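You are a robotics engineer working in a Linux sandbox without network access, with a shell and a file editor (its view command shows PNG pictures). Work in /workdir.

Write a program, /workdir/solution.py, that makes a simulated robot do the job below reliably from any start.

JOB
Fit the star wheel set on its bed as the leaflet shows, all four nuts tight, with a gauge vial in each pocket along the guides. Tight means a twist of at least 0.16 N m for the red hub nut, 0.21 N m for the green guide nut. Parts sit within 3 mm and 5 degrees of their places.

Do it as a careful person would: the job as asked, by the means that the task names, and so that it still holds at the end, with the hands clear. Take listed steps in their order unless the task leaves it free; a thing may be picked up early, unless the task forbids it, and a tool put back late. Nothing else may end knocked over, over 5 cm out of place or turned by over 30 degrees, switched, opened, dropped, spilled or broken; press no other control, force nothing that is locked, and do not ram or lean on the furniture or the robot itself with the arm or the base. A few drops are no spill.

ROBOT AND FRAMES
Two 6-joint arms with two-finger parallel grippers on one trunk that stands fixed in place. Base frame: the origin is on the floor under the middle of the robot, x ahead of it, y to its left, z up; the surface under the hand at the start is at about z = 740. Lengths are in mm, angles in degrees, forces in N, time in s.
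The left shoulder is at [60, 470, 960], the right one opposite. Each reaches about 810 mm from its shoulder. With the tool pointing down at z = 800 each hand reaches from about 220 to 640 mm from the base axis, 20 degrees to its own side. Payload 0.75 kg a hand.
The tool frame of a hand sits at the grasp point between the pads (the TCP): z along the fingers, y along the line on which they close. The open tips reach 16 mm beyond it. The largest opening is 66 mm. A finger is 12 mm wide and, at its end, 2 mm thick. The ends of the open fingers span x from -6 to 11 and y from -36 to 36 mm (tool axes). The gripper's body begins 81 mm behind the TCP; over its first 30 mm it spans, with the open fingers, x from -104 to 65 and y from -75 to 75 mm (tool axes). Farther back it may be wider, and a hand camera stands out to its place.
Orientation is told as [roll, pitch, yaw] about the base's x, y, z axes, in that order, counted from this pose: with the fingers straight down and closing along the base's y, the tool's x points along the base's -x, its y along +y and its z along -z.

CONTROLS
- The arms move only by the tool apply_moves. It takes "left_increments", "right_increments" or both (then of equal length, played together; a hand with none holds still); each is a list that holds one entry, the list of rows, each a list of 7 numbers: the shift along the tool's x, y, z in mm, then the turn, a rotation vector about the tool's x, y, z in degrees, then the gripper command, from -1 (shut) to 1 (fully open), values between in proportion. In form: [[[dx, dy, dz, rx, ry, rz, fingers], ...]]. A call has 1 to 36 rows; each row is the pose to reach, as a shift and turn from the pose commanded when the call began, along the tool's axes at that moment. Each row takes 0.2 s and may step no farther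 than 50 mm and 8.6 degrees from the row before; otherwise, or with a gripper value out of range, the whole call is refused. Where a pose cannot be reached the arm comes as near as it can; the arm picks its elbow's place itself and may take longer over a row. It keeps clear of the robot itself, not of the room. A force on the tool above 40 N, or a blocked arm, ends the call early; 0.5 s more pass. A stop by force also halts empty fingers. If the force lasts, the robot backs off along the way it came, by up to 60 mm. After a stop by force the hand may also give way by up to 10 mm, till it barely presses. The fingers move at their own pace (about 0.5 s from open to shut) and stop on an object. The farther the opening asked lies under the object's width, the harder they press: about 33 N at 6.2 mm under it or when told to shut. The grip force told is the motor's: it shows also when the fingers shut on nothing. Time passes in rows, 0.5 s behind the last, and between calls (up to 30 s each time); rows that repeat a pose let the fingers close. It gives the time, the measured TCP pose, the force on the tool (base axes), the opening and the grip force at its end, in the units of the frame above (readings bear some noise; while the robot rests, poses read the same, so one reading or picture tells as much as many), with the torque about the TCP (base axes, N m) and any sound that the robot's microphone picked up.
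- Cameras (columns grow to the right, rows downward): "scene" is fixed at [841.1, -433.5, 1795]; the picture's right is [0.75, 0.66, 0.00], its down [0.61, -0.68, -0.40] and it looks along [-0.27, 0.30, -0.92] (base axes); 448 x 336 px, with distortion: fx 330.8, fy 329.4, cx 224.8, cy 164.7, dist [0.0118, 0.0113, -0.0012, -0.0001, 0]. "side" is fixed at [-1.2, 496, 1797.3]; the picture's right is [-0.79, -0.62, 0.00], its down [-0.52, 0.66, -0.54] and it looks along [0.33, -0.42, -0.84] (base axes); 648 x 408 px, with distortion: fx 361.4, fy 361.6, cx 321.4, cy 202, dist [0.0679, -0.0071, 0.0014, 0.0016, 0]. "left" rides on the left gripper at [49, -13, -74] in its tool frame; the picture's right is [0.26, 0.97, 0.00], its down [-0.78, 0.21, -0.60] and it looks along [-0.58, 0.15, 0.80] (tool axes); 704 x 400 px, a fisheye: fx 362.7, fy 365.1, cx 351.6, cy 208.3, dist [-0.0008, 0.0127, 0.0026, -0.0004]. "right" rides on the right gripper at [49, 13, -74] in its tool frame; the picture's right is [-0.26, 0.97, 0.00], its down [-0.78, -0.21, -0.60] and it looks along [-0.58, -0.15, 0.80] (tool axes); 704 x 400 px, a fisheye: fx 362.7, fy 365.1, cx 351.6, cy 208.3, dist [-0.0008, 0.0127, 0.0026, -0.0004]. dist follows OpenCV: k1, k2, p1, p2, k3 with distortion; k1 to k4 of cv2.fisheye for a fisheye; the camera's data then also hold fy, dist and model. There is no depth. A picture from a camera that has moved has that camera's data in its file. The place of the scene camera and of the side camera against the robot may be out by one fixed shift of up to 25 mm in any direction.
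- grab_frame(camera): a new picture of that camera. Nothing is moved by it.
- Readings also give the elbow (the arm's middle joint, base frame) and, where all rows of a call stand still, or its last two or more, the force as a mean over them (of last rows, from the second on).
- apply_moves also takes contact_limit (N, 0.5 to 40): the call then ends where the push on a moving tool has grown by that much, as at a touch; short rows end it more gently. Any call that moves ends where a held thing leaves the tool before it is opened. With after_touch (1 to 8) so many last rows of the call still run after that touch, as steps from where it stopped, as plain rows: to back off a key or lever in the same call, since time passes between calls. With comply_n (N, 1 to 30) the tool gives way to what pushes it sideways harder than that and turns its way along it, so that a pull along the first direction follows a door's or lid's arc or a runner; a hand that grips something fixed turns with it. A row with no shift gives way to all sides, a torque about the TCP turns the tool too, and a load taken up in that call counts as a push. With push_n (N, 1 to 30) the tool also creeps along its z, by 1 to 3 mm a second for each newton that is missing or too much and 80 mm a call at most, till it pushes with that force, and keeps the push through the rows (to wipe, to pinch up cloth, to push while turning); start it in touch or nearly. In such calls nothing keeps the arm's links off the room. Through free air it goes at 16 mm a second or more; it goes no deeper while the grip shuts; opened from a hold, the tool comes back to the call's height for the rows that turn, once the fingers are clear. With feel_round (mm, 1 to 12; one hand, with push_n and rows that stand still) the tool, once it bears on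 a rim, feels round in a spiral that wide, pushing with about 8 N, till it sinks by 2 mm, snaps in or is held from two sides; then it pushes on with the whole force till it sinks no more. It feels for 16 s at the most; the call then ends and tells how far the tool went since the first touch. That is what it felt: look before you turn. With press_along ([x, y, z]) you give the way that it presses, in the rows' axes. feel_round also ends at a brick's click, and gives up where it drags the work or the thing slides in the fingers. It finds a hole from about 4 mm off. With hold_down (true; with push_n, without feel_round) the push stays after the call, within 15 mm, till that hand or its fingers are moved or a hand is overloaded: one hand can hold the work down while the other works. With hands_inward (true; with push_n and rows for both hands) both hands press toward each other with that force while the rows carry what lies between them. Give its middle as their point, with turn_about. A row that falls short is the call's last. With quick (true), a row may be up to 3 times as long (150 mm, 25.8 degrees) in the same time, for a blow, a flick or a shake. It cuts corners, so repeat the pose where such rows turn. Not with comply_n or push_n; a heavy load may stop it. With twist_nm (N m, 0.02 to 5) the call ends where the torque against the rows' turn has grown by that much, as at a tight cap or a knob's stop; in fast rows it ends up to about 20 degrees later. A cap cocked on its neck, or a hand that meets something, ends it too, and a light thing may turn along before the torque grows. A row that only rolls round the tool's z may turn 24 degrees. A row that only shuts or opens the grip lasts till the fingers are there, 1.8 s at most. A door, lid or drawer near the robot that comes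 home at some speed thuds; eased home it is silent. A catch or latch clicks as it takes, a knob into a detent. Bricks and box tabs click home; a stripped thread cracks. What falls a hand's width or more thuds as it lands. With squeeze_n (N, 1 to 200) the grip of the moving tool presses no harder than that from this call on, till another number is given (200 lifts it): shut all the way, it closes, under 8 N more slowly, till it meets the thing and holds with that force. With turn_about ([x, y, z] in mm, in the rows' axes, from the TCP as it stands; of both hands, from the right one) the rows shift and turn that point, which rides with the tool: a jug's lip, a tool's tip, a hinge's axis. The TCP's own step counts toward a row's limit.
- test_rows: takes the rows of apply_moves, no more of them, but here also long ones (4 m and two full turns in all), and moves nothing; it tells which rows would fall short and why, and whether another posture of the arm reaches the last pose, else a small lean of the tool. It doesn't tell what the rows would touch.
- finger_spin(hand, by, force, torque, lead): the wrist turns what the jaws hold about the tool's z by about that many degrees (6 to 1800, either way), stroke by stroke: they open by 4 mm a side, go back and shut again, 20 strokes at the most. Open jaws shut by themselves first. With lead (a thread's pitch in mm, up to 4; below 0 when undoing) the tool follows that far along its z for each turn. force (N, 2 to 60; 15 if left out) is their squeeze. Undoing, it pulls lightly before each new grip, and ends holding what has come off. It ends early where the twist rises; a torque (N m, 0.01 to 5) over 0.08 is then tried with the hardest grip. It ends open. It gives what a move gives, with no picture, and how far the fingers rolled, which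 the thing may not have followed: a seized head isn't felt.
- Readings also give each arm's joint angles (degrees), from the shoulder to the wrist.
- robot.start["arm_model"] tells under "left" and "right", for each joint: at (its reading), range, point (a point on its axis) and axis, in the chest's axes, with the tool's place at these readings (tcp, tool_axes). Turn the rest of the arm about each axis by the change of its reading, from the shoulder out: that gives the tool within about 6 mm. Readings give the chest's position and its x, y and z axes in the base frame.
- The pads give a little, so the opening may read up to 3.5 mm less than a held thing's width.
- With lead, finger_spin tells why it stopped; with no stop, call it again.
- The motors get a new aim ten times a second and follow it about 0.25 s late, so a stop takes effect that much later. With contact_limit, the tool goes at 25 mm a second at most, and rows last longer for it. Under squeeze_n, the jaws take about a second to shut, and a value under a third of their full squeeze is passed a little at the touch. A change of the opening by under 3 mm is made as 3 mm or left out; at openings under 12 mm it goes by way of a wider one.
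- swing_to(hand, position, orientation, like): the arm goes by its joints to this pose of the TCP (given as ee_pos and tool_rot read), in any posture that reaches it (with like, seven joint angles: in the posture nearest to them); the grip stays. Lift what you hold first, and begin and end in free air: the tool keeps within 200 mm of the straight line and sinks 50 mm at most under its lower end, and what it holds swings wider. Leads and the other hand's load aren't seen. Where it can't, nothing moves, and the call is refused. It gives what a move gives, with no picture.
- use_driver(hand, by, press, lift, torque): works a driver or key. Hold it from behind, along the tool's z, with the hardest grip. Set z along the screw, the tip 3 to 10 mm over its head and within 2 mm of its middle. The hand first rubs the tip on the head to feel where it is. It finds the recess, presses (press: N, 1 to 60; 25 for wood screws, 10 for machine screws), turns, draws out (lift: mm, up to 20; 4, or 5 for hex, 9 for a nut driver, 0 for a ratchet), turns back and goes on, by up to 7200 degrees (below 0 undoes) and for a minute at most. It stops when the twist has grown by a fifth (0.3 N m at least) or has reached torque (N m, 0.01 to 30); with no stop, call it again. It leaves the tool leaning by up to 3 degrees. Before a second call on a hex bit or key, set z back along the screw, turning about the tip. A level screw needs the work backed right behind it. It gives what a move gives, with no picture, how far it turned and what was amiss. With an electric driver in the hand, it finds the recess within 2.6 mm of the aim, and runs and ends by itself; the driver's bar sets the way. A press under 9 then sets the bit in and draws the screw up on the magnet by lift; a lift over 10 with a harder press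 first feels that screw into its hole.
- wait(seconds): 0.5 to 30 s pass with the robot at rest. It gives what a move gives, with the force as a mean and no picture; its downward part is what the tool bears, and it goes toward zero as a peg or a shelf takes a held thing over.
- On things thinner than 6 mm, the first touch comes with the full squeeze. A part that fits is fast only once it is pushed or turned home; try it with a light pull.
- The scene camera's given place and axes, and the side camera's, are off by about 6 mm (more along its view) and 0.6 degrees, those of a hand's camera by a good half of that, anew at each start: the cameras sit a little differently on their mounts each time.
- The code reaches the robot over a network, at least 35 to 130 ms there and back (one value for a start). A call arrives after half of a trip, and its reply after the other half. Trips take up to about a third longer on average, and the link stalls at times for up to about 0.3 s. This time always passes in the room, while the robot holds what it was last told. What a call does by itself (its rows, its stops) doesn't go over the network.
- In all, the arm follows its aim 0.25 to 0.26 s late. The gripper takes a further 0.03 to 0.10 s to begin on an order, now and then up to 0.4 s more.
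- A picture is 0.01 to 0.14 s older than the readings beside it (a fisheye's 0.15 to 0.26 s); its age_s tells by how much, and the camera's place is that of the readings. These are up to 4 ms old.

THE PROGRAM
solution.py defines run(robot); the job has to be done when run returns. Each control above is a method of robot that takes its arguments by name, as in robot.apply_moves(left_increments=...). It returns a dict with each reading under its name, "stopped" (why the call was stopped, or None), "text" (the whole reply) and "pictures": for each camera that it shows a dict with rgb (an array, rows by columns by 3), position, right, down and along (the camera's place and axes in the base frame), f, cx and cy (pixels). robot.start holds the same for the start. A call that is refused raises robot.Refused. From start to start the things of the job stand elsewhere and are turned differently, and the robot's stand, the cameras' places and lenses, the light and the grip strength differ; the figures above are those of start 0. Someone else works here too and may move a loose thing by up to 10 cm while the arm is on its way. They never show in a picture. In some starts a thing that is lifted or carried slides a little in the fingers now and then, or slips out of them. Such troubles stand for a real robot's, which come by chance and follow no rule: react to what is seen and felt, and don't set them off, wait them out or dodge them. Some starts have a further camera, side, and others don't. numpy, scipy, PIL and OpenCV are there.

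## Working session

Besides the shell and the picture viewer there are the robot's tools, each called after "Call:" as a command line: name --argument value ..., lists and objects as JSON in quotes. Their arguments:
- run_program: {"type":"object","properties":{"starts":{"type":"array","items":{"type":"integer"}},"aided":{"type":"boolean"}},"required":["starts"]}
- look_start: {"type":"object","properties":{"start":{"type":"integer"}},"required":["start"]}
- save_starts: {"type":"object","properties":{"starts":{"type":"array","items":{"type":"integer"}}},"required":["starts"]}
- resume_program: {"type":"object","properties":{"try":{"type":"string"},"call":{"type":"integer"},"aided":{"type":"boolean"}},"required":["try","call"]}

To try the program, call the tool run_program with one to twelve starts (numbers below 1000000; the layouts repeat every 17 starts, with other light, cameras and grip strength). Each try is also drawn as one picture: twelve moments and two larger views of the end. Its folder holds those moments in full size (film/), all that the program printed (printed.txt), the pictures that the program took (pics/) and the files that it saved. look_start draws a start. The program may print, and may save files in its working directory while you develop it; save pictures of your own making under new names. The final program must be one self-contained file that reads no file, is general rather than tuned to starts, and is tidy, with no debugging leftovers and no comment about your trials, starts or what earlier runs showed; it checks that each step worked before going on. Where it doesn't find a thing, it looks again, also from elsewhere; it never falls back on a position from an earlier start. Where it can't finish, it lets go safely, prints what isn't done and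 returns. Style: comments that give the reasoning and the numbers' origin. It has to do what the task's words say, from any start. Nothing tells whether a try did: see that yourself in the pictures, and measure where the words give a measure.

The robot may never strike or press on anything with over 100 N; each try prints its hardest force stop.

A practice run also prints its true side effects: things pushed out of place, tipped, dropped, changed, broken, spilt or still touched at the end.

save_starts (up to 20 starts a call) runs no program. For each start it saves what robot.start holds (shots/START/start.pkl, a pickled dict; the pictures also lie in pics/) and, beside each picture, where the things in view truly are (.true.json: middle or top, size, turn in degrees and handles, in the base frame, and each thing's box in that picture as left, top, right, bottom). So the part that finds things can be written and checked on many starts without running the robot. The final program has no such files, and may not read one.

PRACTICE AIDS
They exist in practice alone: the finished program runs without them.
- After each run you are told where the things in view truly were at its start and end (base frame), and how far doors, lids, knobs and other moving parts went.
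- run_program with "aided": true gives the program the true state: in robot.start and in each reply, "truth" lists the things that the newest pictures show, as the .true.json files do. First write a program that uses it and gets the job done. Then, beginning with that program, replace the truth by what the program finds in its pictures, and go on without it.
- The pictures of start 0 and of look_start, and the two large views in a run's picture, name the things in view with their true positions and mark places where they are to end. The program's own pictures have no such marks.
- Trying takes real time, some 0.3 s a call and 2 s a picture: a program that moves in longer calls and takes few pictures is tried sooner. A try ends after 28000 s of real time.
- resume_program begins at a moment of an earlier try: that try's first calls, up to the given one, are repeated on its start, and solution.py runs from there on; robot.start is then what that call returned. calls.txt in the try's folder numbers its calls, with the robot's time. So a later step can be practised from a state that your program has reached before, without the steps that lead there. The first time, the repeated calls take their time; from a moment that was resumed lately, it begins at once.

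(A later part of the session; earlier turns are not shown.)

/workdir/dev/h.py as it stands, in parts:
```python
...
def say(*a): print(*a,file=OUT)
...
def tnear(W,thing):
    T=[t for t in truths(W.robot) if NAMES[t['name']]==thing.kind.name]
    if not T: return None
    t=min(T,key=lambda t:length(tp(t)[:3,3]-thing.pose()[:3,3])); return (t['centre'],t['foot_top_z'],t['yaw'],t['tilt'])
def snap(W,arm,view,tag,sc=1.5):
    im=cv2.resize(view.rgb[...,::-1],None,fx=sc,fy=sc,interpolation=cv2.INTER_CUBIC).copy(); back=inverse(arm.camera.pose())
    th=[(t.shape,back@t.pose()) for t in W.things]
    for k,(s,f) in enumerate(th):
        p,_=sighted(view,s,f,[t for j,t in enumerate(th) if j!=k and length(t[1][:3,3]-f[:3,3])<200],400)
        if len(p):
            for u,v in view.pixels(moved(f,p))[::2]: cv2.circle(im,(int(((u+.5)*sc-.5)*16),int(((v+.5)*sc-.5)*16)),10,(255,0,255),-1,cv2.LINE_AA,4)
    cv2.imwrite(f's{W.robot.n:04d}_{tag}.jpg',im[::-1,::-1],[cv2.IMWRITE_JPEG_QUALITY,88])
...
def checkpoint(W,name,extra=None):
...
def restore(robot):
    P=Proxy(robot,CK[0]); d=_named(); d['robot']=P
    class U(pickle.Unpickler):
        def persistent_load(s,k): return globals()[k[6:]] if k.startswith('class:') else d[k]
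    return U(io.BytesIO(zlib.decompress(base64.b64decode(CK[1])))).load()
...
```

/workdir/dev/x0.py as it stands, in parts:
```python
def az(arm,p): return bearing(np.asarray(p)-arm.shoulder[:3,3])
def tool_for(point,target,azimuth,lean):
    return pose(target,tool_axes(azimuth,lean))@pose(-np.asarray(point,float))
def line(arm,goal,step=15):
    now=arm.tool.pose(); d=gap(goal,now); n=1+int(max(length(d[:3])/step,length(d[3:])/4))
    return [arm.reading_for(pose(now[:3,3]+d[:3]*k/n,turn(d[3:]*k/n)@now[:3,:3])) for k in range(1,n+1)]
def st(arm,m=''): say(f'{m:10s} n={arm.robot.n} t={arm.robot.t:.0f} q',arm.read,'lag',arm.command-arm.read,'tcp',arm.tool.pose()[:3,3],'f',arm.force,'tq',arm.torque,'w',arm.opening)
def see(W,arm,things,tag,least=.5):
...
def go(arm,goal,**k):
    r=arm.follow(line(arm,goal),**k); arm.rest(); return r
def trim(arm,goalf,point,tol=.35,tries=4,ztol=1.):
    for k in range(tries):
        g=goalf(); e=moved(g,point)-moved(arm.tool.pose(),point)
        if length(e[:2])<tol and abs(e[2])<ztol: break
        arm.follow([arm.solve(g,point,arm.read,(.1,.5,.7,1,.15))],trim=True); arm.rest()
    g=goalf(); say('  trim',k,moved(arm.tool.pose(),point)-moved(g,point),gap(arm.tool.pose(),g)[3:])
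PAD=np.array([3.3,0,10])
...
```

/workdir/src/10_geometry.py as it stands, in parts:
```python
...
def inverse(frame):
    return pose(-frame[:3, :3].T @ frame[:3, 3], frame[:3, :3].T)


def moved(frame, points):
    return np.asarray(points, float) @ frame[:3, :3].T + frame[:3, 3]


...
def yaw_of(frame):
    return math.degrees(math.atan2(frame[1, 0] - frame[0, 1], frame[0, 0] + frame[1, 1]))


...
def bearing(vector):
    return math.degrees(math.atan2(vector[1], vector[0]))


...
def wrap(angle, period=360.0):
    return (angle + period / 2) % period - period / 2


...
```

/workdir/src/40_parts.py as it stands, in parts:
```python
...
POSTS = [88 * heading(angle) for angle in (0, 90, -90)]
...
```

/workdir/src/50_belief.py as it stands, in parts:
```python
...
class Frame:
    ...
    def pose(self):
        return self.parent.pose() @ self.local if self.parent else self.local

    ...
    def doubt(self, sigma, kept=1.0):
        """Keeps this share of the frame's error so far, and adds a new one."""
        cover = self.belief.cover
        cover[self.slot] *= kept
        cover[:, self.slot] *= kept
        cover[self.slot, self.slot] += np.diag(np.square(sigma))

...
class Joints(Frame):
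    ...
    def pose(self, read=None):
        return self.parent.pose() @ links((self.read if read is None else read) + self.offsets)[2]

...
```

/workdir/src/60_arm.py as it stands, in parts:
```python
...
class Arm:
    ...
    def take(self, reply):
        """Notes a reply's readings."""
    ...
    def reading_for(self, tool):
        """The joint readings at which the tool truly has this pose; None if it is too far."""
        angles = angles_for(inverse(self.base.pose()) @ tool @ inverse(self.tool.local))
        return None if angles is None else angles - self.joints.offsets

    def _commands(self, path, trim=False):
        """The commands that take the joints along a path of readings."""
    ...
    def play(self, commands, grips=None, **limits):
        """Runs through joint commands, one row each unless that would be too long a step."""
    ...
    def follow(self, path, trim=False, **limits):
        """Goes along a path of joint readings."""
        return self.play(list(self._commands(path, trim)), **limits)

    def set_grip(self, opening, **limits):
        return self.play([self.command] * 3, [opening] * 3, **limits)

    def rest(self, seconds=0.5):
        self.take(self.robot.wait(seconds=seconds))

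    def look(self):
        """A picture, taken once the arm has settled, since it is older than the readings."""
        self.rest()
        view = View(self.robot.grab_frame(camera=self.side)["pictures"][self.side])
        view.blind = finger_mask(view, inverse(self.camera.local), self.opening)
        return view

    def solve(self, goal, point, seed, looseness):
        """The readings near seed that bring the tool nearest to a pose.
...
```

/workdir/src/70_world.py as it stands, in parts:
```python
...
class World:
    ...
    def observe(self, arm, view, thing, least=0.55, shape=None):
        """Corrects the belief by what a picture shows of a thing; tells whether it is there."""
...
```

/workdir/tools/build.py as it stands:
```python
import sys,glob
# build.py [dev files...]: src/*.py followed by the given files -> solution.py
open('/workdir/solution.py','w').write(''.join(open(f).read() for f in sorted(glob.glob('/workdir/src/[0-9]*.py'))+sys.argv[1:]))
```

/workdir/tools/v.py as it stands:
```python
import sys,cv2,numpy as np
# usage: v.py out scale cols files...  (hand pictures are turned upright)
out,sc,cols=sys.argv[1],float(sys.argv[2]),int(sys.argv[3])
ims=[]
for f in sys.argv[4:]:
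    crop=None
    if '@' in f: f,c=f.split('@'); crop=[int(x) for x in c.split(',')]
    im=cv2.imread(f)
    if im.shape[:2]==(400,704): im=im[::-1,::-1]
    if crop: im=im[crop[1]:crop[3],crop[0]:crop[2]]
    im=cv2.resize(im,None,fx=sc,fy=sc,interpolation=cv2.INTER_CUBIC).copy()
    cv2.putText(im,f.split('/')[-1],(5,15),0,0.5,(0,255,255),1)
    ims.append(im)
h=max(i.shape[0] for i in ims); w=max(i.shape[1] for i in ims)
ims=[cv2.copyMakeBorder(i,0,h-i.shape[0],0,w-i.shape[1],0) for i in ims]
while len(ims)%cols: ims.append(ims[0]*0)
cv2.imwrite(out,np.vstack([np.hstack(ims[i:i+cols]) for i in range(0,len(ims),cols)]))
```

Call:
resume_program --try "012_start0" --call 29 --aided true

```text
start 0: the program ran to its end; ended at 123 s after 88 calls; force stops 0; side effects: none; picture: runs/013_start0/film.png
truly, at the start (base frame, mm): shaft collar middle [287.0, -154.0, 746.0], turned 94.0 degrees; star wheel middle [683.0, -195.0, 751.0], turned -70.0 degrees; curved guide middle [414.0, 450.0, 745.0], turned -73.0 degrees; star wheel middle [649.0, -406.0, 751.0], turned 135.0 degrees; curved guide middle [684.0, 322.0, 745.0], turned -122.0 degrees; post spacer middle [333.0, -308.0, 746.0], turned -112.0 degrees; post spacer middle [429.0, -203.0, 746.0], turned -170.0 degrees; post spacer middle [556.0, -228.0, 746.0], turned -33.0 degrees; gauge vial middle [427.0, 144.0, 771.0], turned 156.0 degrees; gauge vial middle [460.0, 27.0, 771.0], turned 142.0 degrees; gauge vial middle [404.0, -92.0, 771.0], turned -32.0 degrees; gauge vial middle [460.0, -133.0, 771.0], turned 108.0 degrees; red hub nut middle [516.0, -287.0, 753.0], turned -178.0 degrees; green guide nut middle [465.0, 196.0, 753.0], turned -85.0 degrees; green guide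 nut middle [503.0, 301.0, 753.0], turned 154.0 degrees; green guide nut middle [407.0, 260.0, 753.0], turned 110.0 degrees
truly, at the end (base frame, mm): shaft collar middle [287.0, -154.0, 746.0], turned 94.0 degrees; star wheel middle [683.0, -195.0, 751.0], turned -70.0 degrees; curved guide middle [414.0, 450.0, 745.0], turned -73.0 degrees; star wheel middle [649.0, -406.0, 751.0], turned 135.0 degrees; curved guide middle [684.0, 322.0, 745.0], turned -122.0 degrees; post spacer middle [333.0, -308.0, 746.0], turned -112.0 degrees; post spacer middle [429.0, -203.0, 746.0], turned -170.0 degrees; post spacer middle [556.0, -228.0, 746.0], turned -33.0 degrees; gauge vial middle [427.0, 144.0, 771.0], turned 156.0 degrees; gauge vial middle [460.0, 27.0, 771.0], turned 142.0 degrees; gauge vial middle [404.0, -92.0, 771.0], turned -32.0 degrees; gauge vial middle [460.0, -133.0, 771.0], turned 108.0 degrees; red hub nut middle [516.0, -287.0, 753.0], turned -178.0 degrees; green guide nut middle [614.0, 117.0, 816.0], turned -93.0 degrees; green guide nut middle [503.0, 301.0, 753.0], turned 154.0 degrees; green guide nut middle [407.0, 260.0, 753.0], turned 110.0 degrees
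```

```bash
cd /workdir; cat runs/013_start0/out.txt; python tools/v.py view/a.png 0.5 3 runs/013_start0/s0*.jpg
```

```text
  see 32 pre green nut:True 0.90 n204 chi0.4 [-0.87  0.11  0.3  -0.06  0.01 -0.27]
  see 37 pre2 green nut:True 0.79 n326 chi1.3 [ 0.73 -0.25 -0.47 -0.07 -0.17 -0.05]
  trim 3 [ 0.93  0.08 -0.06] [-0.05 -0.03  0.06]
at         n=47 t=54 q [-26.68  32.47 109.07 -51.81  17.82  68.21] lag [-0.19 -0.41 -0.46  0.54  0.23 -0.69] tcp [464.83 197.94 767.3 ] f [-2.3  2.2  1.6] tq [ 0.04 -0.05  0.03] w 41.9
shut       n=49 t=56 q [-26.71  32.52 108.99 -51.21  17.91  67.41] lag [-0.15 -0.46 -0.39 -0.06  0.13  0.11] tcp [464.58 198.01 766.92] f [-2.6  1.6  1.6] tq [ 0.04 -0.12  0.04] w 28.5
  see 53 held green nut:True 0.77 n306 chi0.6 [ 0.5   0.63 -0.41 -0.    0.05 -0.2 ]
  hold [ 3.03 -0.02 10.08  1.  ] tilt 0.5258924354100586 ([468.0, 196.0, 798.0], [785.0, 811.0], -85.0, 0)
  see 58 over bed:True 0.81 n400 chi1.2 [-0.72 -0.15 -0.09 -0.03 -0.07 -0.14] | green nut:True 0.76 n306 chi1.6 [-0.15 -0.01 -0.11 -0.01  0.04  0.28]
  see 62 over2 bed:True 0.80 n641 chi1.5 [ 0.06 -0.5   0.4  -0.06  0.05 -0.07] | green nut:True 0.73 n307 chi0.6 [-0.06  0.02 -0.08  0.02  0.04  0.11]
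  trim 3 [ 0.69 -1.26  1.35] [-0.15 -0.36 -0.05]
  see 72 over3 bed:True 0.80 n601 chi2.0 [ 0.12  0.33  0.25  0.03 -0.02 -0.01] | green nut:True 0.74 n306 chi0.4 [-0.02  0.01 -0.07  0.01  0.04  0.03]
  trim 3 [-0.07 -0.34 -0.94] [ 0.04 -0.18  0.09]
checkpoint nutover 81
z60        n=83 t=90 q [-34.87  54.16  49.04  11.9   53.55 -41.33] lag [ 0.1  -0.57 -0.63  0.04 -0.05  0.22] tcp [613.09 117.61 837.71] f [-7.4  4.   0.5] tq [-0.08 -0.11 -0.07] w 28.5
     nut [ 0.56 -0.7  60.24] 0.26831002708318646 -3.1566948367149488
z58        n=85 t=92 q [-34.87  54.3   49.41  11.92  53.39 -41.11] lag [-0.17 -0.71  0.12  0.42 -0.48 -0.  ] tcp [611.95 118.41 834.01] f [ 1.5 -1.4  1.6] tq [0.06 0.12 0.05] w 28.5
     nut [-0.72  0.24 56.52] 0.3021989846868495 -3.401729887489137
z56        n=87 t=94 q [-34.9   54.36  49.48  12.11  53.26 -41.38] lag [-0.14 -0.77  0.15  0.29 -0.58 -0.33] tcp [612.05 118.46 833.16] f [ 1.2 -1.1  2.1] tq [0.02 0.11 0.06] w 28.5
     nut [-0.58  0.31 55.67] 0.21584674526717723 -3.280037438890647
z54        n=89 t=96 q [-34.88  54.56  49.78  12.28  52.56 -41.51] lag [-0.16 -0.51 -0.05  0.18 -0.12 -0.31] tcp [612.57 118.32 830.06] f [ 1.3 -0.1  3.2] tq [0.09 0.14 0.01] w 28.5
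     nut [ 0.04  0.14 52.58] 0.005197129733436836 -3.409723361029264
z52        n=91 t=98 q [-34.94  54.89  49.1   12.33  53.2  -41.81] lag [-0.11 -0.69 -0.08  0.13 -0.76 -0.1 ] tcp [612.73 118.13 829.92] f [-9.   7.   5.4] tq [-0.07  0.09 -0.02] w 28.5
     nut [ 0.13 -0.   52.44] 0.18711123449634334 -3.013535701784385
z50        n=93 t=100 q [-34.9   54.52  49.87  12.43  52.46 -41.71] lag [-0.15 -2.57  0.03  0.03 -0.48 -0.21] tcp [612.65 118.39 830.12] f [ 6.  -4.1  3.3] tq [0.28 0.2  0.03] w 28.5
     nut [ 0.18  0.21 52.65] 0.09826494995876134 -3.327278370426058
  see 95 down bed:True 0.79 n665 chi1.1 [-0.01  0.21  0.44 -0.01  0.02 -0.01] | green nut:True 0.74 n302 chi0.5 [-0.06 -0.01 -0.03 -0.   -0.04  0.03]
([614.0, 117.0, 816.0], [803.0, 830.0], -33.0, 0) [ 0.14 -0.02 52.34] 0.17326529146646086 -3.3923993211798584
da-10      n=97 t=103 q [-33.42  52.45  53.92   7.07  47.58 -28.62] lag [ 0.19 -2.78 -0.   -0.32 -0.31  0.41] tcp [612.39 118.4  830.05] f [ 9.7 -6.7 -3. ] tq [0.18 0.02 0.04] w 28.5
     nut [-0.19 -0.13 52.58] 0.07065954570412028 -13.235063224843799
da-20      n=99 t=105 q [-31.74  51.43  55.93  -0.14  44.8  -13.33] lag [ 0.13 -2.87  0.23  0.02 -0.54 -0.01] tcp [612.52 118.55 829.95] f [ 5.8 -5.5 -1.6] tq [0.13 0.   0.03] w 28.5
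     nut [-0.26 -0.31 52.47] 0.12585030776691508 -23.398850378467817
da-30      n=101 t=108 q [-29.98  51.04  56.74  -8.02  43.75   2.81] lag [ 0.07 -2.7  -0.03  0.11 -0.26 -0.25] tcp [612.95 119.22 830.26] f [ 6.7 -5.5 -2.5] tq [0.28 0.04 0.  ] w 28.5
     nut [ 0.08  0.02 52.79] 0.12654603680269055 -33.52356638451096
da-40      n=103 t=110 q [-28.38  51.96  54.89 -15.15  46.17  17.87] lag [ 0.16 -0.66 -0.09 -0.36 -0.66  0.38] tcp [613.02 119.33 829.88] f [-5.1  3.5  5.7] tq [0.17 0.19 0.05] w 28.5
     nut [-0.23  0.05 52.39] 0.3785320862817856 -43.310260511156734
da-50      n=105 t=112 q [-26.71  53.06  52.91 -22.03  48.97  32.98] lag [ 0.09 -0.28 -0.97  0.14  0.26 -0.37] tcp [613.05 119.58 830.03] f [-7.4  2.5  1.4] tq [ 0.11 -0.18  0.07] w 28.5
     nut [-0.27 -0.11 52.56] 0.17049929035591974 -53.600816095414366
da-60      n=107 t=114 q [-25.32  55.72  47.62 -26.34  55.08  45.17] lag [ 0.14 -0.47 -0.54 -0.26 -0.21 -0.13] tcp [613.33 119.9  829.89] f [-10.    4.7   1.1] tq [-0.01 -0.28  0.11] w 28.5
     nut [-0.33  0.19 52.41] 0.18176556182966783 -63.69448765878072
  see 109 turned bed:True 0.73 n640 chi2.3 [-0.4   0.54  0.28  0.14 -0.04  0.14] | green nut:True 0.78 n304 chi2.5 [-0.04  0.01 -0.16 -0.02 -0.07  0.01]
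([614.0, 117.0, 816.0], [803.0, 829.0], -93.0, 0) [ 0.31 -0.25 51.89] 0.020907183400164998 -63.8522714740898
  see 112 open bed:True 0.74 n728 chi1.0 [-0.09  0.11  0.06  0.   -0.07 -0.02] | green nut:True 0.74 n343 chi0.3 [ 0.2  -0.56  0.24 -0.2  -0.32 -0.23]
([614.0, 117.0, 816.0], [803.0, 829.0], -93.0, 0) [ 0.25 -0.15 51.94] 0.37359532951002433 -63.93583747465521
  see 116 back bed:True 0.76 n707 chi1.1 [ 0.48 -0.01  0.25 -0.05 -0.01  0.11] | green nut:True 0.79 n311 chi0.2 [-0.07 -0.06  0.02 -0.02 -0.08 -0.06]
([614.0, 117.0, 816.0], [803.0, 829.0], -93.0, 0) [ 0.2  -0.13 51.96] 0.4373941033633039 -64.0185439811439
checkpoint nuton 117
```

View /workdir/view/a.png

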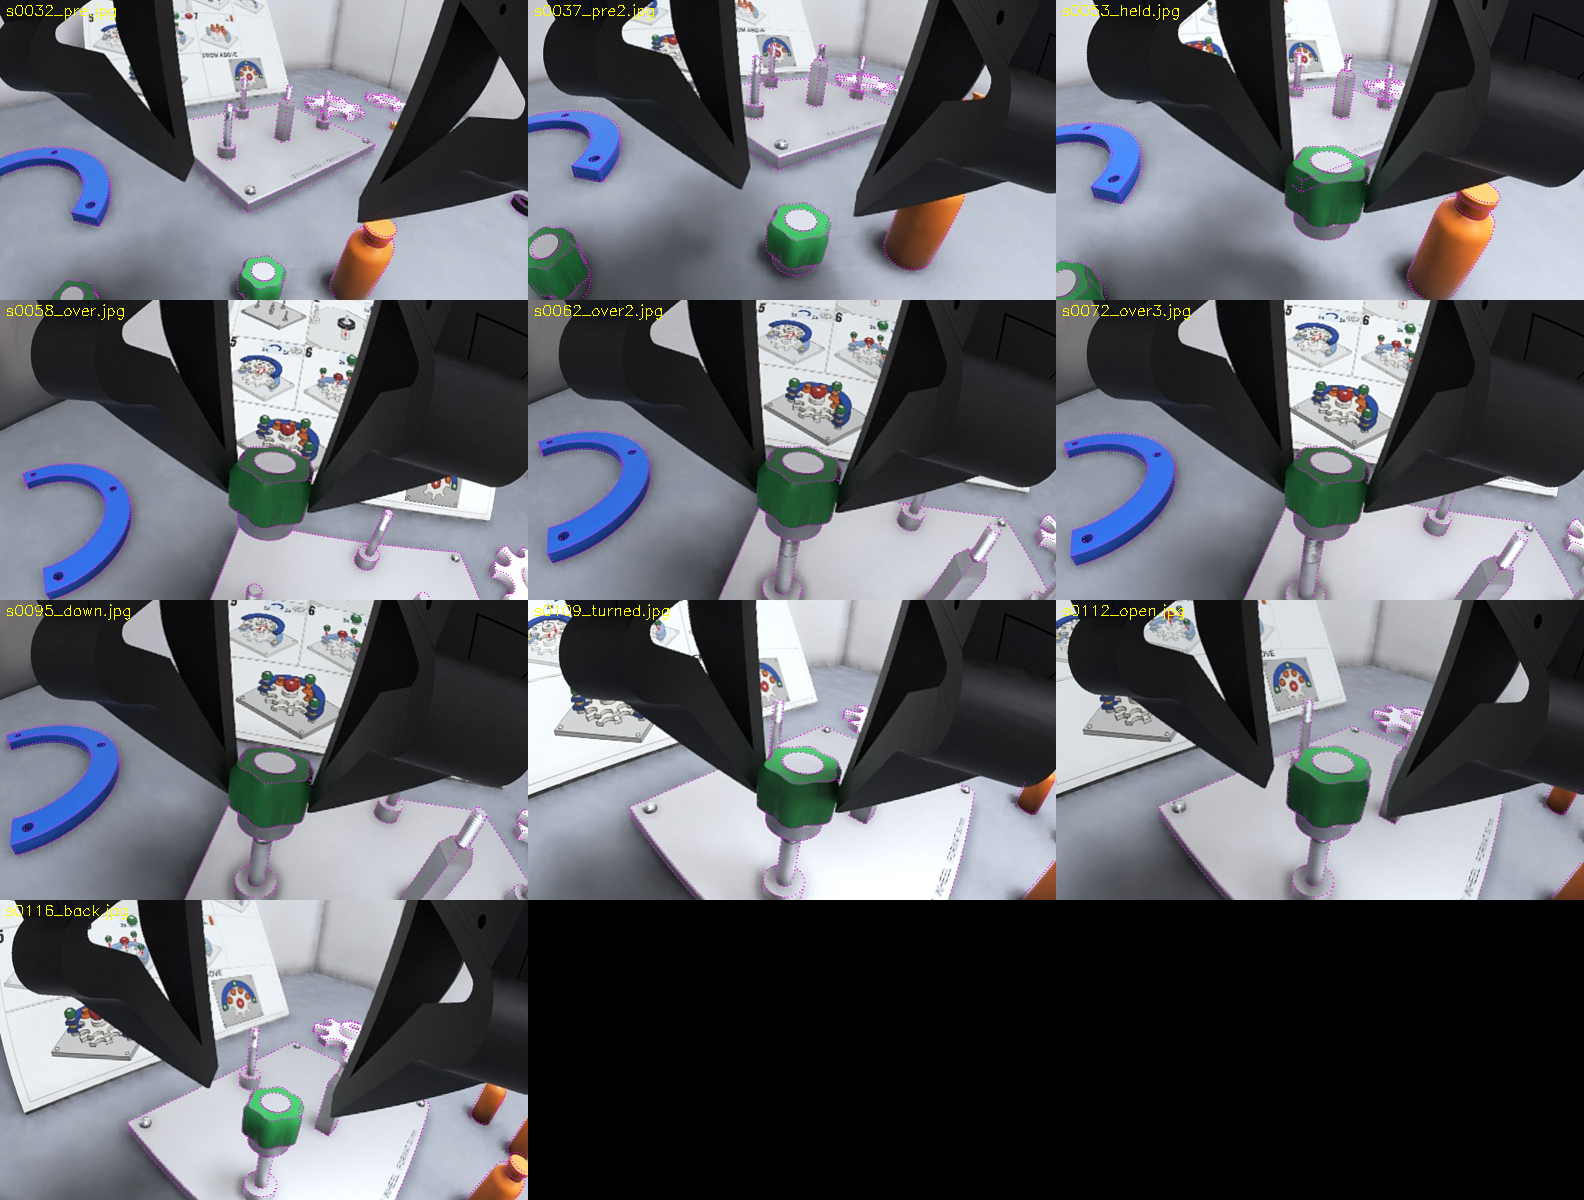

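```bash
cd /workdir; cat > dev/x3.py <<'E'
@guarded
def run(robot):
    W,(i,_)=restore(robot); L,R=W.arms; t=W.things[i]; t0=time.time()
    a0=az(L,t.pose()[:3,3]); a=a0+30+wrap(yaw_of(t.pose())+30-a0-30,60); say('a',a-a0)
    rel=lambda:(moved(inverse(W.bed.pose()),t.pose()[:3,3])-POSTS[1],'yaw %.1f'%yaw_of(t.pose()))
    g=lambda az_:tool_for(PAD,moved(t.pose(),(0,0,17)),az_,35)
    L.follow(line(L,g(a)@pose((0,0,-35)))); go(L,g(a))
    for k in range(26):
        for _ in range(2):
            fw=[L.reading_for(g(x)) for x in np.linspace(a,a-60,11)]
            c=list(L._commands([fw[0]]+fw[1:]+fw[-2::-1]))
            L.play([c[0],c[0]]+c[1:11]+[c[10]],[38,0]+[0]*11,squeeze_n=12)
            st(L,f'k{k}')
            L.play([c[10]]+c[11:],[38]*11)
        t.doubt((.1,.1,.7,.1,.1,8)); v=L.look(); ok=W.observe(L,v,W.bed),W.observe(L,v,t); say('   ',ok,*rel(),tnear(W,t),'%.0f'%(time.time()-t0))
        if k%6==0: snap(W,L,v,'k')
        if k in (17,): checkpoint(W,'nutlow',(i,a))
    checkpoint(W,'nutend',(i,a))
E
python tools/build.py dev/h.py runs/013_start0/ck_nuton_117.txt dev/x0.py dev/x3.py
```

```text
(no output)
```

Call:
resume_program --try "013_start0" --call 117 --aided true

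```text
start 0: the program ran to its end; ended at 554 s after 162 calls; force stops 1, the hardest at 40 N; side effects: none; picture: runs/014_start0/film.png
truly, at the start (base frame, mm): shaft collar middle [287.0, -154.0, 746.0], turned 94.0 degrees; star wheel middle [683.0, -195.0, 751.0], turned -70.0 degrees; curved guide middle [414.0, 450.0, 745.0], turned -73.0 degrees; star wheel middle [649.0, -406.0, 751.0], turned 135.0 degrees; curved guide middle [684.0, 322.0, 745.0], turned -122.0 degrees; post spacer middle [333.0, -308.0, 746.0], turned -112.0 degrees; post spacer middle [429.0, -203.0, 746.0], turned -170.0 degrees; post spacer middle [556.0, -228.0, 746.0], turned -33.0 degrees; gauge vial middle [427.0, 144.0, 771.0], turned 156.0 degrees; gauge vial middle [460.0, 27.0, 771.0], turned 142.0 degrees; gauge vial middle [404.0, -92.0, 771.0], turned -32.0 degrees; gauge vial middle [460.0, -133.0, 771.0], turned 108.0 degrees; red hub nut middle [516.0, -287.0, 753.0], turned -178.0 degrees; green guide nut middle [465.0, 196.0, 753.0], turned -85.0 degrees; green guide nut middle [503.0, 301.0, 753.0], turned 154.0 degrees; green guide nut middle [407.0, 260.0, 753.0], turned 110.0 degrees
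truly, at the end (base frame, mm): shaft collar middle [287.0, -154.0, 746.0], turned 94.0 degrees; star wheel middle [683.0, -195.0, 751.0], turned -70.0 degrees; curved guide middle [414.0, 450.0, 745.0], turned -73.0 degrees; star wheel middle [649.0, -406.0, 751.0], turned 135.0 degrees; curved guide middle [684.0, 322.0, 745.0], turned -122.0 degrees; post spacer middle [333.0, -308.0, 746.0], turned -112.0 degrees; post spacer middle [429.0, -203.0, 746.0], turned -170.0 degrees; post spacer middle [556.0, -228.0, 746.0], turned -33.0 degrees; gauge vial middle [427.0, 144.0, 771.0], turned 156.0 degrees; gauge vial middle [460.0, 27.0, 771.0], turned 142.0 degrees; gauge vial middle [404.0, -92.0, 771.0], turned -32.0 degrees; gauge vial middle [460.0, -133.0, 771.0], turned 108.0 degrees; red hub nut middle [516.0, -287.0, 753.0], turned -178.0 degrees; green guide nut middle [614.0, 117.0, 809.0], turned -32.0 degrees; green guide nut middle [503.0, 301.0, 753.0], turned 154.0 degrees; green guide nut middle [407.0, 260.0, 753.0], turned 110.0 degrees
```

```bash
cd /workdir; cat runs/014_start0/out.txt | cut -c1-230
```

```text
a 58.36635529297587
k0         n=121 t=135 q [-29.86  47.59  66.92  -9.58  30.78   5.22] lag [ 0.12 -3.03 -0.06  0.08 -0.66 -0.44] tcp [610.4  120.81 824.94] f [ 4.3 -2.4 -0.7] tq [ 0.21  0.08 -0.04] w 25.0
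k0         n=123 t=143 q [-29.87  47.27  67.05  -9.52  30.73   5.19] lag [ 0.12 -2.71 -0.19  0.01 -0.61 -0.41] tcp [610.62 120.76 827.75] f [ 3.1 -2.1 -1. ] tq [ 0.23  0.11 -0.01] w 25.1
    (True, True) [ 0.13 -0.05 51.6 ] yaw -64.0 ([614.0, 117.0, 816.0], [803.0, 829.0], 146.0, 0) 15
k1         n=127 t=152 q [-29.84  47.3   66.98  -9.74  30.38   5.29] lag [ 0.03 -2.82  0.06  0.13 -0.38 -0.33] tcp [611.73 120.27 828.53] f [ 5.1 -4.3 -2.6] tq [ 0.14 -0.04  0.01] w 25.3
k1         n=129 t=159 q [-29.99  47.49  66.6   -8.88  30.78   4.11] lag [ 0.22 -2.9   0.25 -0.63 -0.69  0.67] tcp [611.86 119.94 828.06] f [ 1.6 -1.7  0. ] tq [0.19 0.15 0.02] w 25.3
    (True, True) [ 0.09 -0.01 51.16] yaw -63.8 ([614.0, 117.0, 815.0], [802.0, 828.0], 26.0, 0) 26
k2         n=133 t=168 q [-30.    47.45  67.02  -8.94  30.1    4.36] lag [ 0.19 -2.87 -0.06 -0.65 -0.12  0.55] tcp [611.76 119.97 827.04] f [ 4.7 -2.6 -5.1] tq [ 0.01 -0.2   0.02] w 25.3
k2         n=135 t=175 q [-29.96  47.44  66.85  -8.91  30.66   4.19] lag [ 0.18 -2.81  0.01 -0.61 -0.62  0.61] tcp [611.33 120.73 827.14] f [ 2.7 -0.8 -1.3] tq [ 0.17  0.1  -0.01] w 25.1
    (True, True) [ 0.08 -0.   50.82] yaw -63.8 ([614.0, 117.0, 815.0], [802.0, 828.0], -94.0, 0) 37
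k3         n=139 t=184 q [-29.92  46.94  67.1   -9.34  29.79   4.98] lag [ 0.09 -2.32 -0.15 -0.31  0.16 -0.01] tcp [613.28 119.4  832.93] f [ 5.5 -3.  -1.6] tq [ 0.12 -0.18  0.05] w 25.3
k3         n=141 t=192 q [-29.93  47.84  66.68  -9.1   30.77   4.6 ] lag [ 0.15 -3.17  0.18 -0.42 -0.77  0.2 ] tcp [611.01 121.01 823.56] f [ 2.3 -2.3 -3.6] tq [0.15 0.   0.04] w 25.0
    (True, True) [ 0.04 -0.01 50.39] yaw -64.2 ([614.0, 117.0, 815.0], [802.0, 828.0], 145.0, 0) 50
k4         n=145 t=200 q [-29.93  47.59  66.74  -9.34  30.37   4.79] lag [ 0.1  -2.93  0.2  -0.27 -0.46  0.16] tcp [612.03 120.01 826.68] f [ 3.8 -1.8 -0.2] tq [ 0.21  0.16 -0.03] w 25.3
k4         n=147 t=207 q [-29.94  47.69  66.68  -9.22  30.71   4.79] lag [ 0.15 -2.99  0.19 -0.3  -0.75  0.  ] tcp [611.3  120.53 825.3 ] f [ 1.5 -0.6 -2.6] tq [ 0.08 -0.15  0.04] w 25.1
    (True, True) [ 0.02 -0.02 49.94] yaw -64.1 ([614.0, 117.0, 814.0], [801.0, 827.0], 26.0, 0) 61
k5         n=151 t=216 q [-29.87  47.87  66.93  -9.7   30.29   5.17] lag [ 0.06 -3.13 -0.01  0.03 -0.43 -0.22] tcp [610.91 120.79 822.53] f [ 5.5 -2.3 -1.6] tq [0.2  0.08 0.04] w 25.0
k5         n=153 t=224 q [-29.92  47.58  67.04  -9.39  30.08   5.01] lag [ 0.13 -2.84 -0.16 -0.13 -0.18 -0.22] tcp [611.48 120.38 825.38] f [ 7.3 -4.7 -4.3] tq [ 0.06  0.   -0.04] w 25.1
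    (True, True) [ 0.01 -0.   49.54] yaw -64.2 ([614.0, 117.0, 814.0], [801.0, 827.0], -94.0, 0) 74
k6         n=157 t=233 q [-29.85  47.77  66.92  -9.61  30.4    5.3 ] lag [ 0.05 -2.99 -0.01 -0.01 -0.56 -0.39] tcp [611.04 121.11 823.44] f [ 4.9 -3.2 -2.4] tq [0.22 0.11 0.  ] w 25.1
k6         n=159 t=240 q [-29.89  47.75  66.56  -9.51  30.28   4.98] lag [ 0.1  -2.97  0.34 -0.02 -0.44 -0.18] tcp [612.78 119.71 826.35] f [ 7.4 -3.8 -2.8] tq [ 0.17  0.01 -0.02] w 25.1
    (True, True) [-0.   -0.01 49.14] yaw -64.2 ([614.0, 117.0, 813.0], [800.0, 826.0], 145.0, 0) 85
k7         n=163 t=249 q [-29.97  47.14  66.69  -9.08  29.98   4.6 ] lag [ 0.16 -2.31  0.23 -0.49 -0.24  0.31] tcp [614.02 118.81 832.91] f [ 7.3 -3.8 -1.1] tq [ 0.11 -0.06 -0.01] w 25.1
k7         n=165 t=256 q [-29.88  47.75  66.65  -9.63  30.34   5.09] lag [ 0.09 -2.93  0.26  0.1  -0.56 -0.28] tcp [612.18 119.96 825.63] f [ 5.8 -3.1 -3.3] tq [ 0.2  -0.01  0.02] w 25.1
    (True, True) [-0.02 -0.02 48.69] yaw -64.2 ([614.0, 117.0, 813.0], [800.0, 826.0], 26.0, 0) 96
k8         n=169 t=265 q [-29.93  47.5   66.99  -9.32  29.89   4.77] lag [ 0.12 -2.65 -0.07 -0.35 -0.12  0.21] tcp [612.38 120.03 826.98] f [ 5.1 -2.8 -0.9] tq [ 0.15  0.18 -0.05] w 25.1
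k8         n=171 t=273 q [-29.85  47.59  67.02  -9.72  30.02   5.2 ] lag [ 0.05 -2.73 -0.09  0.18 -0.29 -0.39] tcp [611.86 120.48 825.61] f [ 2.8 -2.5  0.2] tq [0.2  0.15 0.01] w 25.1
    (True, True) [-0.04 -0.01 48.31] yaw -64.0 ([614.0, 117.0, 813.0], [800.0, 826.0], -94.0, 0) 109
k9         n=175 t=282 q [-29.91  48.08  66.69  -9.32  30.21   4.79] lag [ 0.1  -3.21  0.29 -0.28 -0.57  0.1 ] tcp [611.81 120.59 821.76] f [ 4.8 -3.  -0.1] tq [ 0.17 -0.07  0.03] w 25.0
k9         n=177 t=289 q [-29.95  47.67  66.85  -9.12  30.01   4.47] lag [ 0.15 -2.78  0.1  -0.43 -0.33  0.34] tcp [612.39 120.08 825.82] f [ 6.8 -3.6 -0.3] tq [ 0.12  0.1  -0.03] w 25.1
    (True, True) [-0.08 -0.02 47.9 ] yaw -64.1 ([614.0, 117.0, 812.0], [799.0, 825.0], 146.0, 0) 120
k10        n=181 t=297 q [-29.84  48.01  67.2   -9.79  29.96   5.28] lag [ 0.03 -3.14 -0.17  0.12 -0.35 -0.3 ] tcp [610.39 121.47 819.69] f [ 5.9 -3.1 -3. ] tq [0.22 0.07 0.  ] w 25.0
k10        n=183 t=305 q [-29.99  48.18  66.92  -8.93  29.99   4.26] lag [ 0.18 -3.26  0.05 -0.61 -0.37  0.55] tcp [611.04 120.87 819.53] f [ 7.7 -4.2 -2.9] tq [0.12 0.   0.05] w 25.0
    (True, True) [-0.11 -0.04 47.5 ] yaw -63.5 ([614.0, 117.0, 812.0], [799.0, 825.0], 26.0, 0) 132
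k11        n=187 t=314 q [-29.92  47.82  67.29  -9.39  29.78   4.89] lag [ 0.12 -2.92 -0.27 -0.25 -0.19  0.05] tcp [610.77 121.12 821.55] f [ 4.5 -2.9 -0.1] tq [ 0.19  0.13 -0.01] w 25.3
k11        n=189 t=321 q [-29.96  47.96  66.79  -9.02  30.38   4.48] lag [ 0.14 -3.01  0.19 -0.52 -0.81  0.33] tcp [611.19 120.94 822.09] f [ 5.9 -2.9 -1.6] tq [0.19 0.15 0.  ] w 25.1
    (True, True) [-0.1  -0.06 47.1 ] yaw -63.8 ([614.0, 117.0, 811.0], [798.0, 824.0], -94.0, 0) 144
k12        n=193 t=330 q [-29.91  47.58  67.01  -9.52  29.82   5.  ] lag [ 0.08 -2.61  0.02 -0.07 -0.29 -0.11] tcp [612.26 119.94 826.11] f [ 7.  -4.4 -1. ] tq [0.22 0.05 0.01] w 25.3
k12        n=195 t=337 q [-29.87  47.53  67.12  -9.62  29.73   4.98] lag [ 0.06 -2.54 -0.13  0.07 -0.21 -0.16] tcp [612.25 120.31 826.1 ] f [ 6.  -3.6 -0.7] tq [0.23 0.01 0.02] w 25.3
    (True, True) [-0.15 -0.1  46.73] yaw -63.8 ([614.0, 117.0, 811.0], [798.0, 824.0], 146.0, 0) 156
k13        n=199 t=346 q [-29.82  47.68  67.23 -10.04  29.46   5.77] lag [ 0.02 -2.64 -0.23  0.22 -0.01 -0.63] tcp [612.13 120.29 824.25] f [ 5.9 -3.8  0.1] tq [0.22 0.13 0.03] w 25.3
k13        n=201 t=353 q [-29.87  47.8   67.06  -9.7   29.67   5.2 ] lag [ 0.05 -2.77 -0.05  0.15 -0.2  -0.39] tcp [612.1  120.34 823.59] f [ 6.4 -4.2 -3.5] tq [ 0.21  0.03 -0.01] w 25.1
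    (True, True) [-0.16 -0.1  46.28] yaw -63.8 ([614.0, 117.0, 810.0], [797.0, 823.0], 26.0, 0) 171
k14        n=205 t=361 q [-29.98  47.82  67.19  -9.    29.68   4.5 ] lag [ 0.19 -2.78 -0.16 -0.66 -0.25  0.45] tcp [611.39 120.65 822.4 ] f [ 2.1 -1.7 -4. ] tq [ 0.06 -0.13  0.04] w 25.3
k14        n=207 t=368 q [-29.98  47.54  67.34  -8.99  29.3    4.2 ] lag [ 0.16 -2.47 -0.32 -0.56  0.12  0.61] tcp [612.25 120.19 825.31] f [ 9.  -5.3 -3.1] tq [ 0.17  0.06 -0.03] w 25.3
    (True, True) [-0.2  -0.13 45.92] yaw -64.1 ([614.0, 117.0, 810.0], [797.0, 823.0], -94.0, 0) 185
k15        n=211 t=377 q [-29.97  47.24  67.21  -9.11  29.31   4.46] lag [ 0.17 -2.11 -0.23 -0.6   0.04  0.55] tcp [613.33 119.41 829.57] f [ 3.6 -2.3 -2.1] tq [ 0.01 -0.17  0.05] w 25.1
k15        n=213 t=384 q [-29.91  48.    66.81  -9.39  29.99   4.7 ] lag [ 0.08 -2.9   0.23 -0.15 -0.63  0.11] tcp [611.98 120.42 822.31] f [ 8.1 -4.5 -1.6] tq [ 0.19  0.04 -0.03] w 25.3
    (True, True) [-0.17 -0.11 45.47] yaw -64.1 ([614.0, 117.0, 810.0], [797.0, 823.0], 146.0, 0) 199
k16        n=217 t=393 q [-29.91  48.15  67.53  -9.52  29.38   4.97] lag [ 0.07 -3.01 -0.46 -0.11 -0.1  -0.06] tcp [610.   121.58 817.03] f [ 4.4 -2.5 -2.5] tq [ 0.19  0.13 -0.03] w 25.0
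k16        n=219 t=400 q [-29.94  47.74  66.77  -9.21  29.96   4.57] lag [ 0.12 -2.6   0.28 -0.34 -0.65  0.25] tcp [612.68 119.89 825.55] f [ 3.  -1.6  0. ] tq [ 0.22  0.13 -0.05] w 25.3
    (True, True) [-0.18 -0.12 45.04] yaw -63.6 ([614.0, 117.0, 809.0], [796.0, 822.0], 26.0, 0) 213
k17        n=223 t=409 q [-29.97  48.09  67.45  -9.22  29.39   3.76] lag [ 0.17 -2.9  -0.42 -0.55 -0.11  1.28] tcp [610.34 121.14 818.17] f [ 6.3 -3.7 -1.3] tq [0.1  0.07 0.24] w 25.4
k17        n=225 t=416 q [-29.84  47.85  67.17  -9.89  29.25   4.61] lag [ 0.01 -2.67 -0.11  0.33  0.01  0.21] tcp [612.61 120.12 823.16] f [ 7.3 -5.3 -1.4] tq [0.18 0.03 0.2 ] w 25.3
    (True, True) [-0.15 -0.1  44.81] yaw -61.9 ([614.0, 117.0, 809.0], [796.0, 822.0], -32.0, 0) 226
checkpoint nutlow 229
k18        n=230 t=426 q [-30.02  48.32  67.03  -8.81  29.5    3.9 ] lag [ 0.19 -3.15  0.07 -0.77 -0.31  1.  ] tcp [611.47 120.55 818.11] f [ 6.2 -3.9 -5.3] tq [0.08 0.07 0.06] w 25.0
k18        n=232 t=434 q [-29.97  47.59  67.05  -9.12  29.05   4.39] lag [ 0.15 -2.39  0.   -0.44  0.19  0.44] tcp [613.96 119.06 827.17] f [10.3 -6.7  0.6] tq [0.09 0.02 0.05] w 25.1
    (True, True) [-0.19 -0.13 44.87] yaw -63.0 ([614.0, 117.0, 809.0], [796.0, 822.0], -33.0, 0) 240
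k19        n=236 t=444 q [-29.88  48.38  67.    -9.69  29.6    4.78] lag [ 0.1  -3.17  0.06 -0.12 -0.37  0.37] tcp [611.27 120.7  817.57] f [ 4.6 -3.7 -4.4] tq [ 0.08 -0.12  0.03] w 25.0
k19        n=238 t=451 q [-29.93  47.9   67.31  -9.31  29.18   4.39] lag [ 0.11 -2.71 -0.25 -0.25  0.06  0.44] tcp [611.97 120.42 821.65] f [ 6.6 -5.2 -2.1] tq [0.2  0.08 0.1 ] w 25.3
    (True, True) [-0.22 -0.16 44.88] yaw -63.0 ([614.0, 117.0, 809.0], [796.0, 822.0], -33.0, 0) 254
k20        n=242 t=460 q [-29.94  47.96  67.19  -9.2   29.36   4.32] lag [ 0.16 -2.77 -0.08 -0.54 -0.2   0.78] tcp [612.01 120.54 821.46] f [ 7.  -5.2 -4. ] tq [0.01 0.08 0.03] w 25.1
k20        n=244 t=467 q [-29.9   47.74  67.    -9.52  29.38   4.68] lag [ 0.06 -2.55  0.08 -0.03 -0.15  0.13] tcp [613.18 119.69 825.2 ] f [ 6.6 -4.9 -0.7] tq [0.11 0.03 0.07] w 25.3
    (True, True) [-0.2  -0.13 44.78] yaw -63.2 ([614.0, 117.0, 809.0], [796.0, 822.0], -33.0, 0) 272
k21        n=248 t=476 q [-29.83  47.99  66.75 -10.    29.46   5.02] lag [ 0.02 -2.79  0.29  0.33 -0.18 -0.08] tcp [613.5  119.34 823.91] f [ 8.9 -5.6 -0.6] tq [ 0.15 -0.07  0.11] w 25.3
k21        n=250 t=483 q [-30.01  48.    67.2   -8.92  29.27   3.98] lag [ 0.18 -2.8  -0.12 -0.63 -0.06  0.84] tcp [611.92 120.23 821.1 ] f [ 5.9 -3.1 -2.6] tq [0.06 0.02 0.09] w 25.3
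    (True, True) [-0.22 -0.15 44.84] yaw -62.9 ([614.0, 117.0, 809.0], [796.0, 822.0], -33.0, 0) 286
k22        n=254 t=492 q [-29.92  47.83  67.5   -9.52  29.26   4.57] lag [ 0.12 -2.63 -0.43 -0.16 -0.01  0.38] tcp [610.97 120.76 821.03] f [ 5.5 -4.  -2.5] tq [0.06 0.06 0.16] w 25.1
k22        n=256 t=499 q [-29.85  47.94  67.21  -9.91  29.58   5.09] lag [ 0.01 -2.75 -0.12  0.36 -0.36 -0.28] tcp [611.37 120.65 821.25] f [ 5.1 -4.2 -2.6] tq [-0.03  0.19  0.02] w 25.1
    (True, True) [-0.21 -0.15 44.84] yaw -63.0 ([614.0, 117.0, 809.0], [796.0, 822.0], -33.0, 0) 300
k23        n=260 t=509 q [-29.93  47.95  67.2   -9.33  29.37   4.48] lag [ 0.11 -2.78 -0.07 -0.37 -0.19  0.55] tcp [611.91 120.46 821.53] f [ 4.6 -3.4 -3.6] tq [0.1  0.05 0.08] w 25.1
k23        n=262 t=517 q [-29.89  48.2   67.17  -9.51  29.65   4.6 ] lag [ 0.06 -3.01 -0.08 -0.04 -0.43  0.22] tcp [610.91 121.2  818.31] f [ 4.7 -3.4 -4.4] tq [ 0.04 -0.03  0.13] w 25.0
    (True, True) [-0.21 -0.15 44.86] yaw -63.1 ([614.0, 117.0, 809.0], [796.0, 822.0], -33.0, 0) 314
k24        n=266 t=525 q [-29.91  47.83  67.66  -9.49  28.89   4.58] lag [ 0.12 -2.64 -0.6  -0.24  0.31  0.44] tcp [611.31 120.86 820.63] f [ 4.2 -2.9 -3.3] tq [ 0.04 -0.13  0.15] w 25.3
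k24        n=268 t=532 q [-29.96  47.91  67.44  -9.2   29.2    4.18] lag [ 0.13 -2.72 -0.35 -0.36  0.01  0.64] tcp [611.3  120.72 820.66] f [ 3.9 -1.8 -1.6] tq [ 0.11 -0.08  0.12] w 25.3
    (True, True) [-0.21 -0.14 44.81] yaw -63.1 ([614.0, 117.0, 809.0], [796.0, 822.0], -33.0, 0) 326
k25        n=272 t=541 q [-29.97  48.11  67.6   -9.12  29.13   4.17] lag [ 0.16 -2.95 -0.45 -0.46  0.08  0.71] tcp [610.38 121.28 817.49] f [ 7.7 -4.5 -2. ] tq [0.11 0.   0.12] w 25.0
  STOP 274 stopped in row 10 (left hand): the force on the tool passed its limit at 40 N (the readings are from after the stop); the commanded pose is now the measured one
k25        n=274 t=547 q [-34.45  50.01  63.14  17.87  34.81 -41.22] lag [  4.62  -4.82   3.95 -27.43  -5.61  46.05] tcp [616.44 118.3  823.62] f [-5.6  3.5  0.2] tq [-0.21 -0.1  -0.29] w 28.2
    (True, True) [-0.21 -0.14 44.84] yaw -62.1 ([614.0, 117.0, 809.0], [796.0, 822.0], -32.0, 0) 340
checkpoint nutend 279
```

```bash
cd /workdir; cat > dev/x4.py <<'E'
@guarded
def run(robot):
    W,(i,a)=restore(robot); L,R=W.arms; t=W.things[i]; L.take(robot.start)
    g=lambda az_:tool_for(PAD,moved(t.pose(),(0,0,17)),az_,35)
    def at(x): return L.solve(g(x),PAD,L.read,(.1,.5,5,.2,.02))
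    L.follow([L.reading_for(g(a))]); L.rest(); trim(L,lambda:g(a),PAD)
    for sq,step in ((8,5),(12,5),(18,5),(25,5),(200,5)):
        L.set_grip(0,squeeze_n=sq); say('squeeze',sq,W.robot.last['left_gripper_force'],L.opening)
        for x in np.arange(a-step,a-61,-step):
            L.follow([at(x)]); L.rest(); W.robot.grab_frame(camera='scene') if x<a-58 else 0
            say('  %.0f'%(x-a),'az %.1f'%(bearing(L.tool.pose()[:3,1])-90-a),'tq',L.torque,'f',L.force,'w',L.opening,W.robot.last['left_gripper_force'],'z %.1f'%L.tool.pose()[2,3],'lag',(L.command-L.read)[3:],tnear(W,t)[2])
        L.set_grip(40); L.follow([at(x) for x in np.linspace(a-55,a,8)]); L.rest(); trim(L,lambda:g(a),PAD)
        t.doubt((.1,.1,.7,.1,.1,8)); see(W,L,[W.bed,t],'k'); say(tnear(W,t),yaw_of(t.pose())); a+=wrap(yaw_of(t.pose())+30-a,60)
E
python tools/build.py dev/h.py runs/014_start0/ck_nutlow_229.txt dev/x0.py dev/x4.py
```

```text
(no output)
```

Call:
resume_program --try "014_start0" --call 222 --aided true

```text
start 0: the program ran to its end; ended at 441 s after 36 calls; force stops 0; side effects: sw nut0 is still touched; picture: runs/015_start0/film.png
truly, at the start (base frame, mm): shaft collar middle [287.0, -154.0, 746.0], turned 94.0 degrees; star wheel middle [683.0, -195.0, 751.0], turned -70.0 degrees; curved guide middle [414.0, 450.0, 745.0], turned -73.0 degrees; star wheel middle [649.0, -406.0, 751.0], turned 135.0 degrees; curved guide middle [684.0, 322.0, 745.0], turned -122.0 degrees; post spacer middle [333.0, -308.0, 746.0], turned -112.0 degrees; post spacer middle [429.0, -203.0, 746.0], turned -170.0 degrees; post spacer middle [556.0, -228.0, 746.0], turned -33.0 degrees; gauge vial middle [427.0, 144.0, 771.0], turned 156.0 degrees; gauge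 vial middle [460.0, 27.0, 771.0], turned 142.0 degrees; gauge vial middle [404.0, -92.0, 771.0], turned -32.0 degrees; gauge vial middle [460.0, -133.0, 771.0], turned 108.0 degrees; red hub nut middle [516.0, -287.0, 753.0], turned -178.0 degrees; green guide nut middle [465.0, 196.0, 753.0], turned -85.0 degrees; green guide nut middle [503.0, 301.0, 753.0], turned 154.0 degrees; green guide nut middle [407.0, 260.0, 753.0], turned 110.0 degrees
truly, at the end (base frame, mm): shaft collar middle [287.0, -154.0, 746.0], turned 94.0 degrees; star wheel middle [683.0, -195.0, 751.0], turned -70.0 degrees; curved guide middle [414.0, 450.0, 745.0], turned -73.0 degrees; star wheel middle [649.0, -406.0, 751.0], turned 135.0 degrees; curved guide middle [684.0, 322.0, 745.0], turned -122.0 degrees; post spacer middle [333.0, -308.0, 746.0], turned -112.0 degrees; post spacer middle [429.0, -203.0, 746.0], turned -170.0 degrees; post spacer middle [556.0, -228.0, 746.0], turned -33.0 degrees; gauge vial middle [427.0, 144.0, 771.0], turned 156.0 degrees; gauge vial middle [460.0, 27.0, 771.0], turned 142.0 degrees; gauge vial middle [404.0, -92.0, 771.0], turned -32.0 degrees; gauge vial middle [460.0, -133.0, 771.0], turned 108.0 degrees; red hub nut middle [516.0, -287.0, 753.0], turned -178.0 degrees; green guide nut middle [614.0, 117.0, 809.0], turned -21.0 degrees; green guide nut middle [503.0, 301.0, 753.0], turned 154.0 degrees; green guide nut middle [407.0, 260.0, 753.0], turned 110.0 degrees
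, in run
    say('  %.0f'%(x-a),'az %.1f'%(bearing(L.tool.pose()[:3,1])-90-a),'tq',L.torque,'f',L.force,'w',L.opening,W.robot.last['left_gripper_force'],'z %.1f'%L.tool.pose()[2,3],'lag',(L.command-L.read)[3:],tnear(W,t)[2])
                                                                                                             ~~~~~~~~~~~~^^^^^^^^^^^^^^^^^^^^^^
KeyError: 'left_gripper_force'
```

```bash
cd /workdir; cat runs/015_start0/out.txt | cut -c1-230
```

```text
  trim 3 [-0.83  0.11 -4.23] [ 0.21  0.46 -0.34]
squeeze 8 6.2 25.3
  -5 az -4.7 tq [-0.06  0.19  0.08] f [-3.9  1.5  0.8] w 25.4 6.4 z 823.6 lag [ 0.94 -0.16  0.23] 20.0
  -10 az -10.5 tq [-0.01 -0.08  0.03] f [-3.6  1.8  7.8] w 25.9 8.1 z 821.2 lag [-0.17  0.19  0.16] 14.0
  -15 az -14.9 tq [-0.02 -0.12  0.03] f [-2.8  1.3  7.4] w 26.2 9.2 z 820.8 lag [-0.37 -0.06  0.65] 10.0
  -20 az -20.3 tq [-0.15 -0.09  0.  ] f [-10.2   8.4  -3.8] w 26.2 5.5 z 825.8 lag [ 0.53 -0.28  0.15] 4.0
  -25 az -25.7 tq [-0.07 -0.14  0.02] f [-6.2  4.8  3.6] w 26.7 7.2 z 821.8 lag [-0.13 -0.11  0.3 ] -2.0
  -30 az -31.0 tq [ 0.06  0.16 -0.05] f [-1.  -1.2 13. ] w 25.3 7.2 z 833.4 lag [ 0.21 -1.34 -0.51] -7.0
  -35 az -35.8 tq [-0.07 -0.23  0.04] f [-3.9  3.8  6.6] w 25.9 9.1 z 827.0 lag [-0.44  0.29  0.44] -9.0
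  -40 az -40.5 tq [-0.09 -0.28  0.11] f [-2.7  1.8  7.9] w 25.9 8.8 z 826.3 lag [-0.15 -0.47  0.42] -13.0
  -45 az -45.2 tq [-0.13 -0.24  0.18] f [-1.3  0.6  5.9] w 25.9 9.6 z 824.8 lag [-0.41  0.72  0.94] -15.0
  -50 az -50.1 tq [-0.06 -0.03  0.09] f [ 5.7 -3.6  7.9] w 26.6 6.9 z 822.8 lag [-0.37  0.49  0.73] -18.0
  -55 az -54.7 tq [-0.13 -0.18  0.11] f [-8.8  4.8 -6.8] w 26.9 7.7 z 824.1 lag [-0.04 -0.61  0.76] -20.0
Traceback (most recent call last):
  File "solution.py", line 862, in run
    try: f(robot)
         ~^^^^^^^
  File "solution.py", line 924, in run
    say('  %.0f'%(x-a),'az %.1f'%(bearing(L.tool.pose()[:3,1])-90-a),'tq',L.torque,'f',L.force,'w',L.opening,W.robot.last['left_gripper_force'],'z %.1f'%L.tool.pose()[2,3],'lag',(L.command-L.read)[3:],tnear(W,t)[2])
                                                                                                             ~~~~~~~~~~~~^^^^^^^^^^^^^^^^^^^^^^
KeyError: 'left_gripper_force'
```

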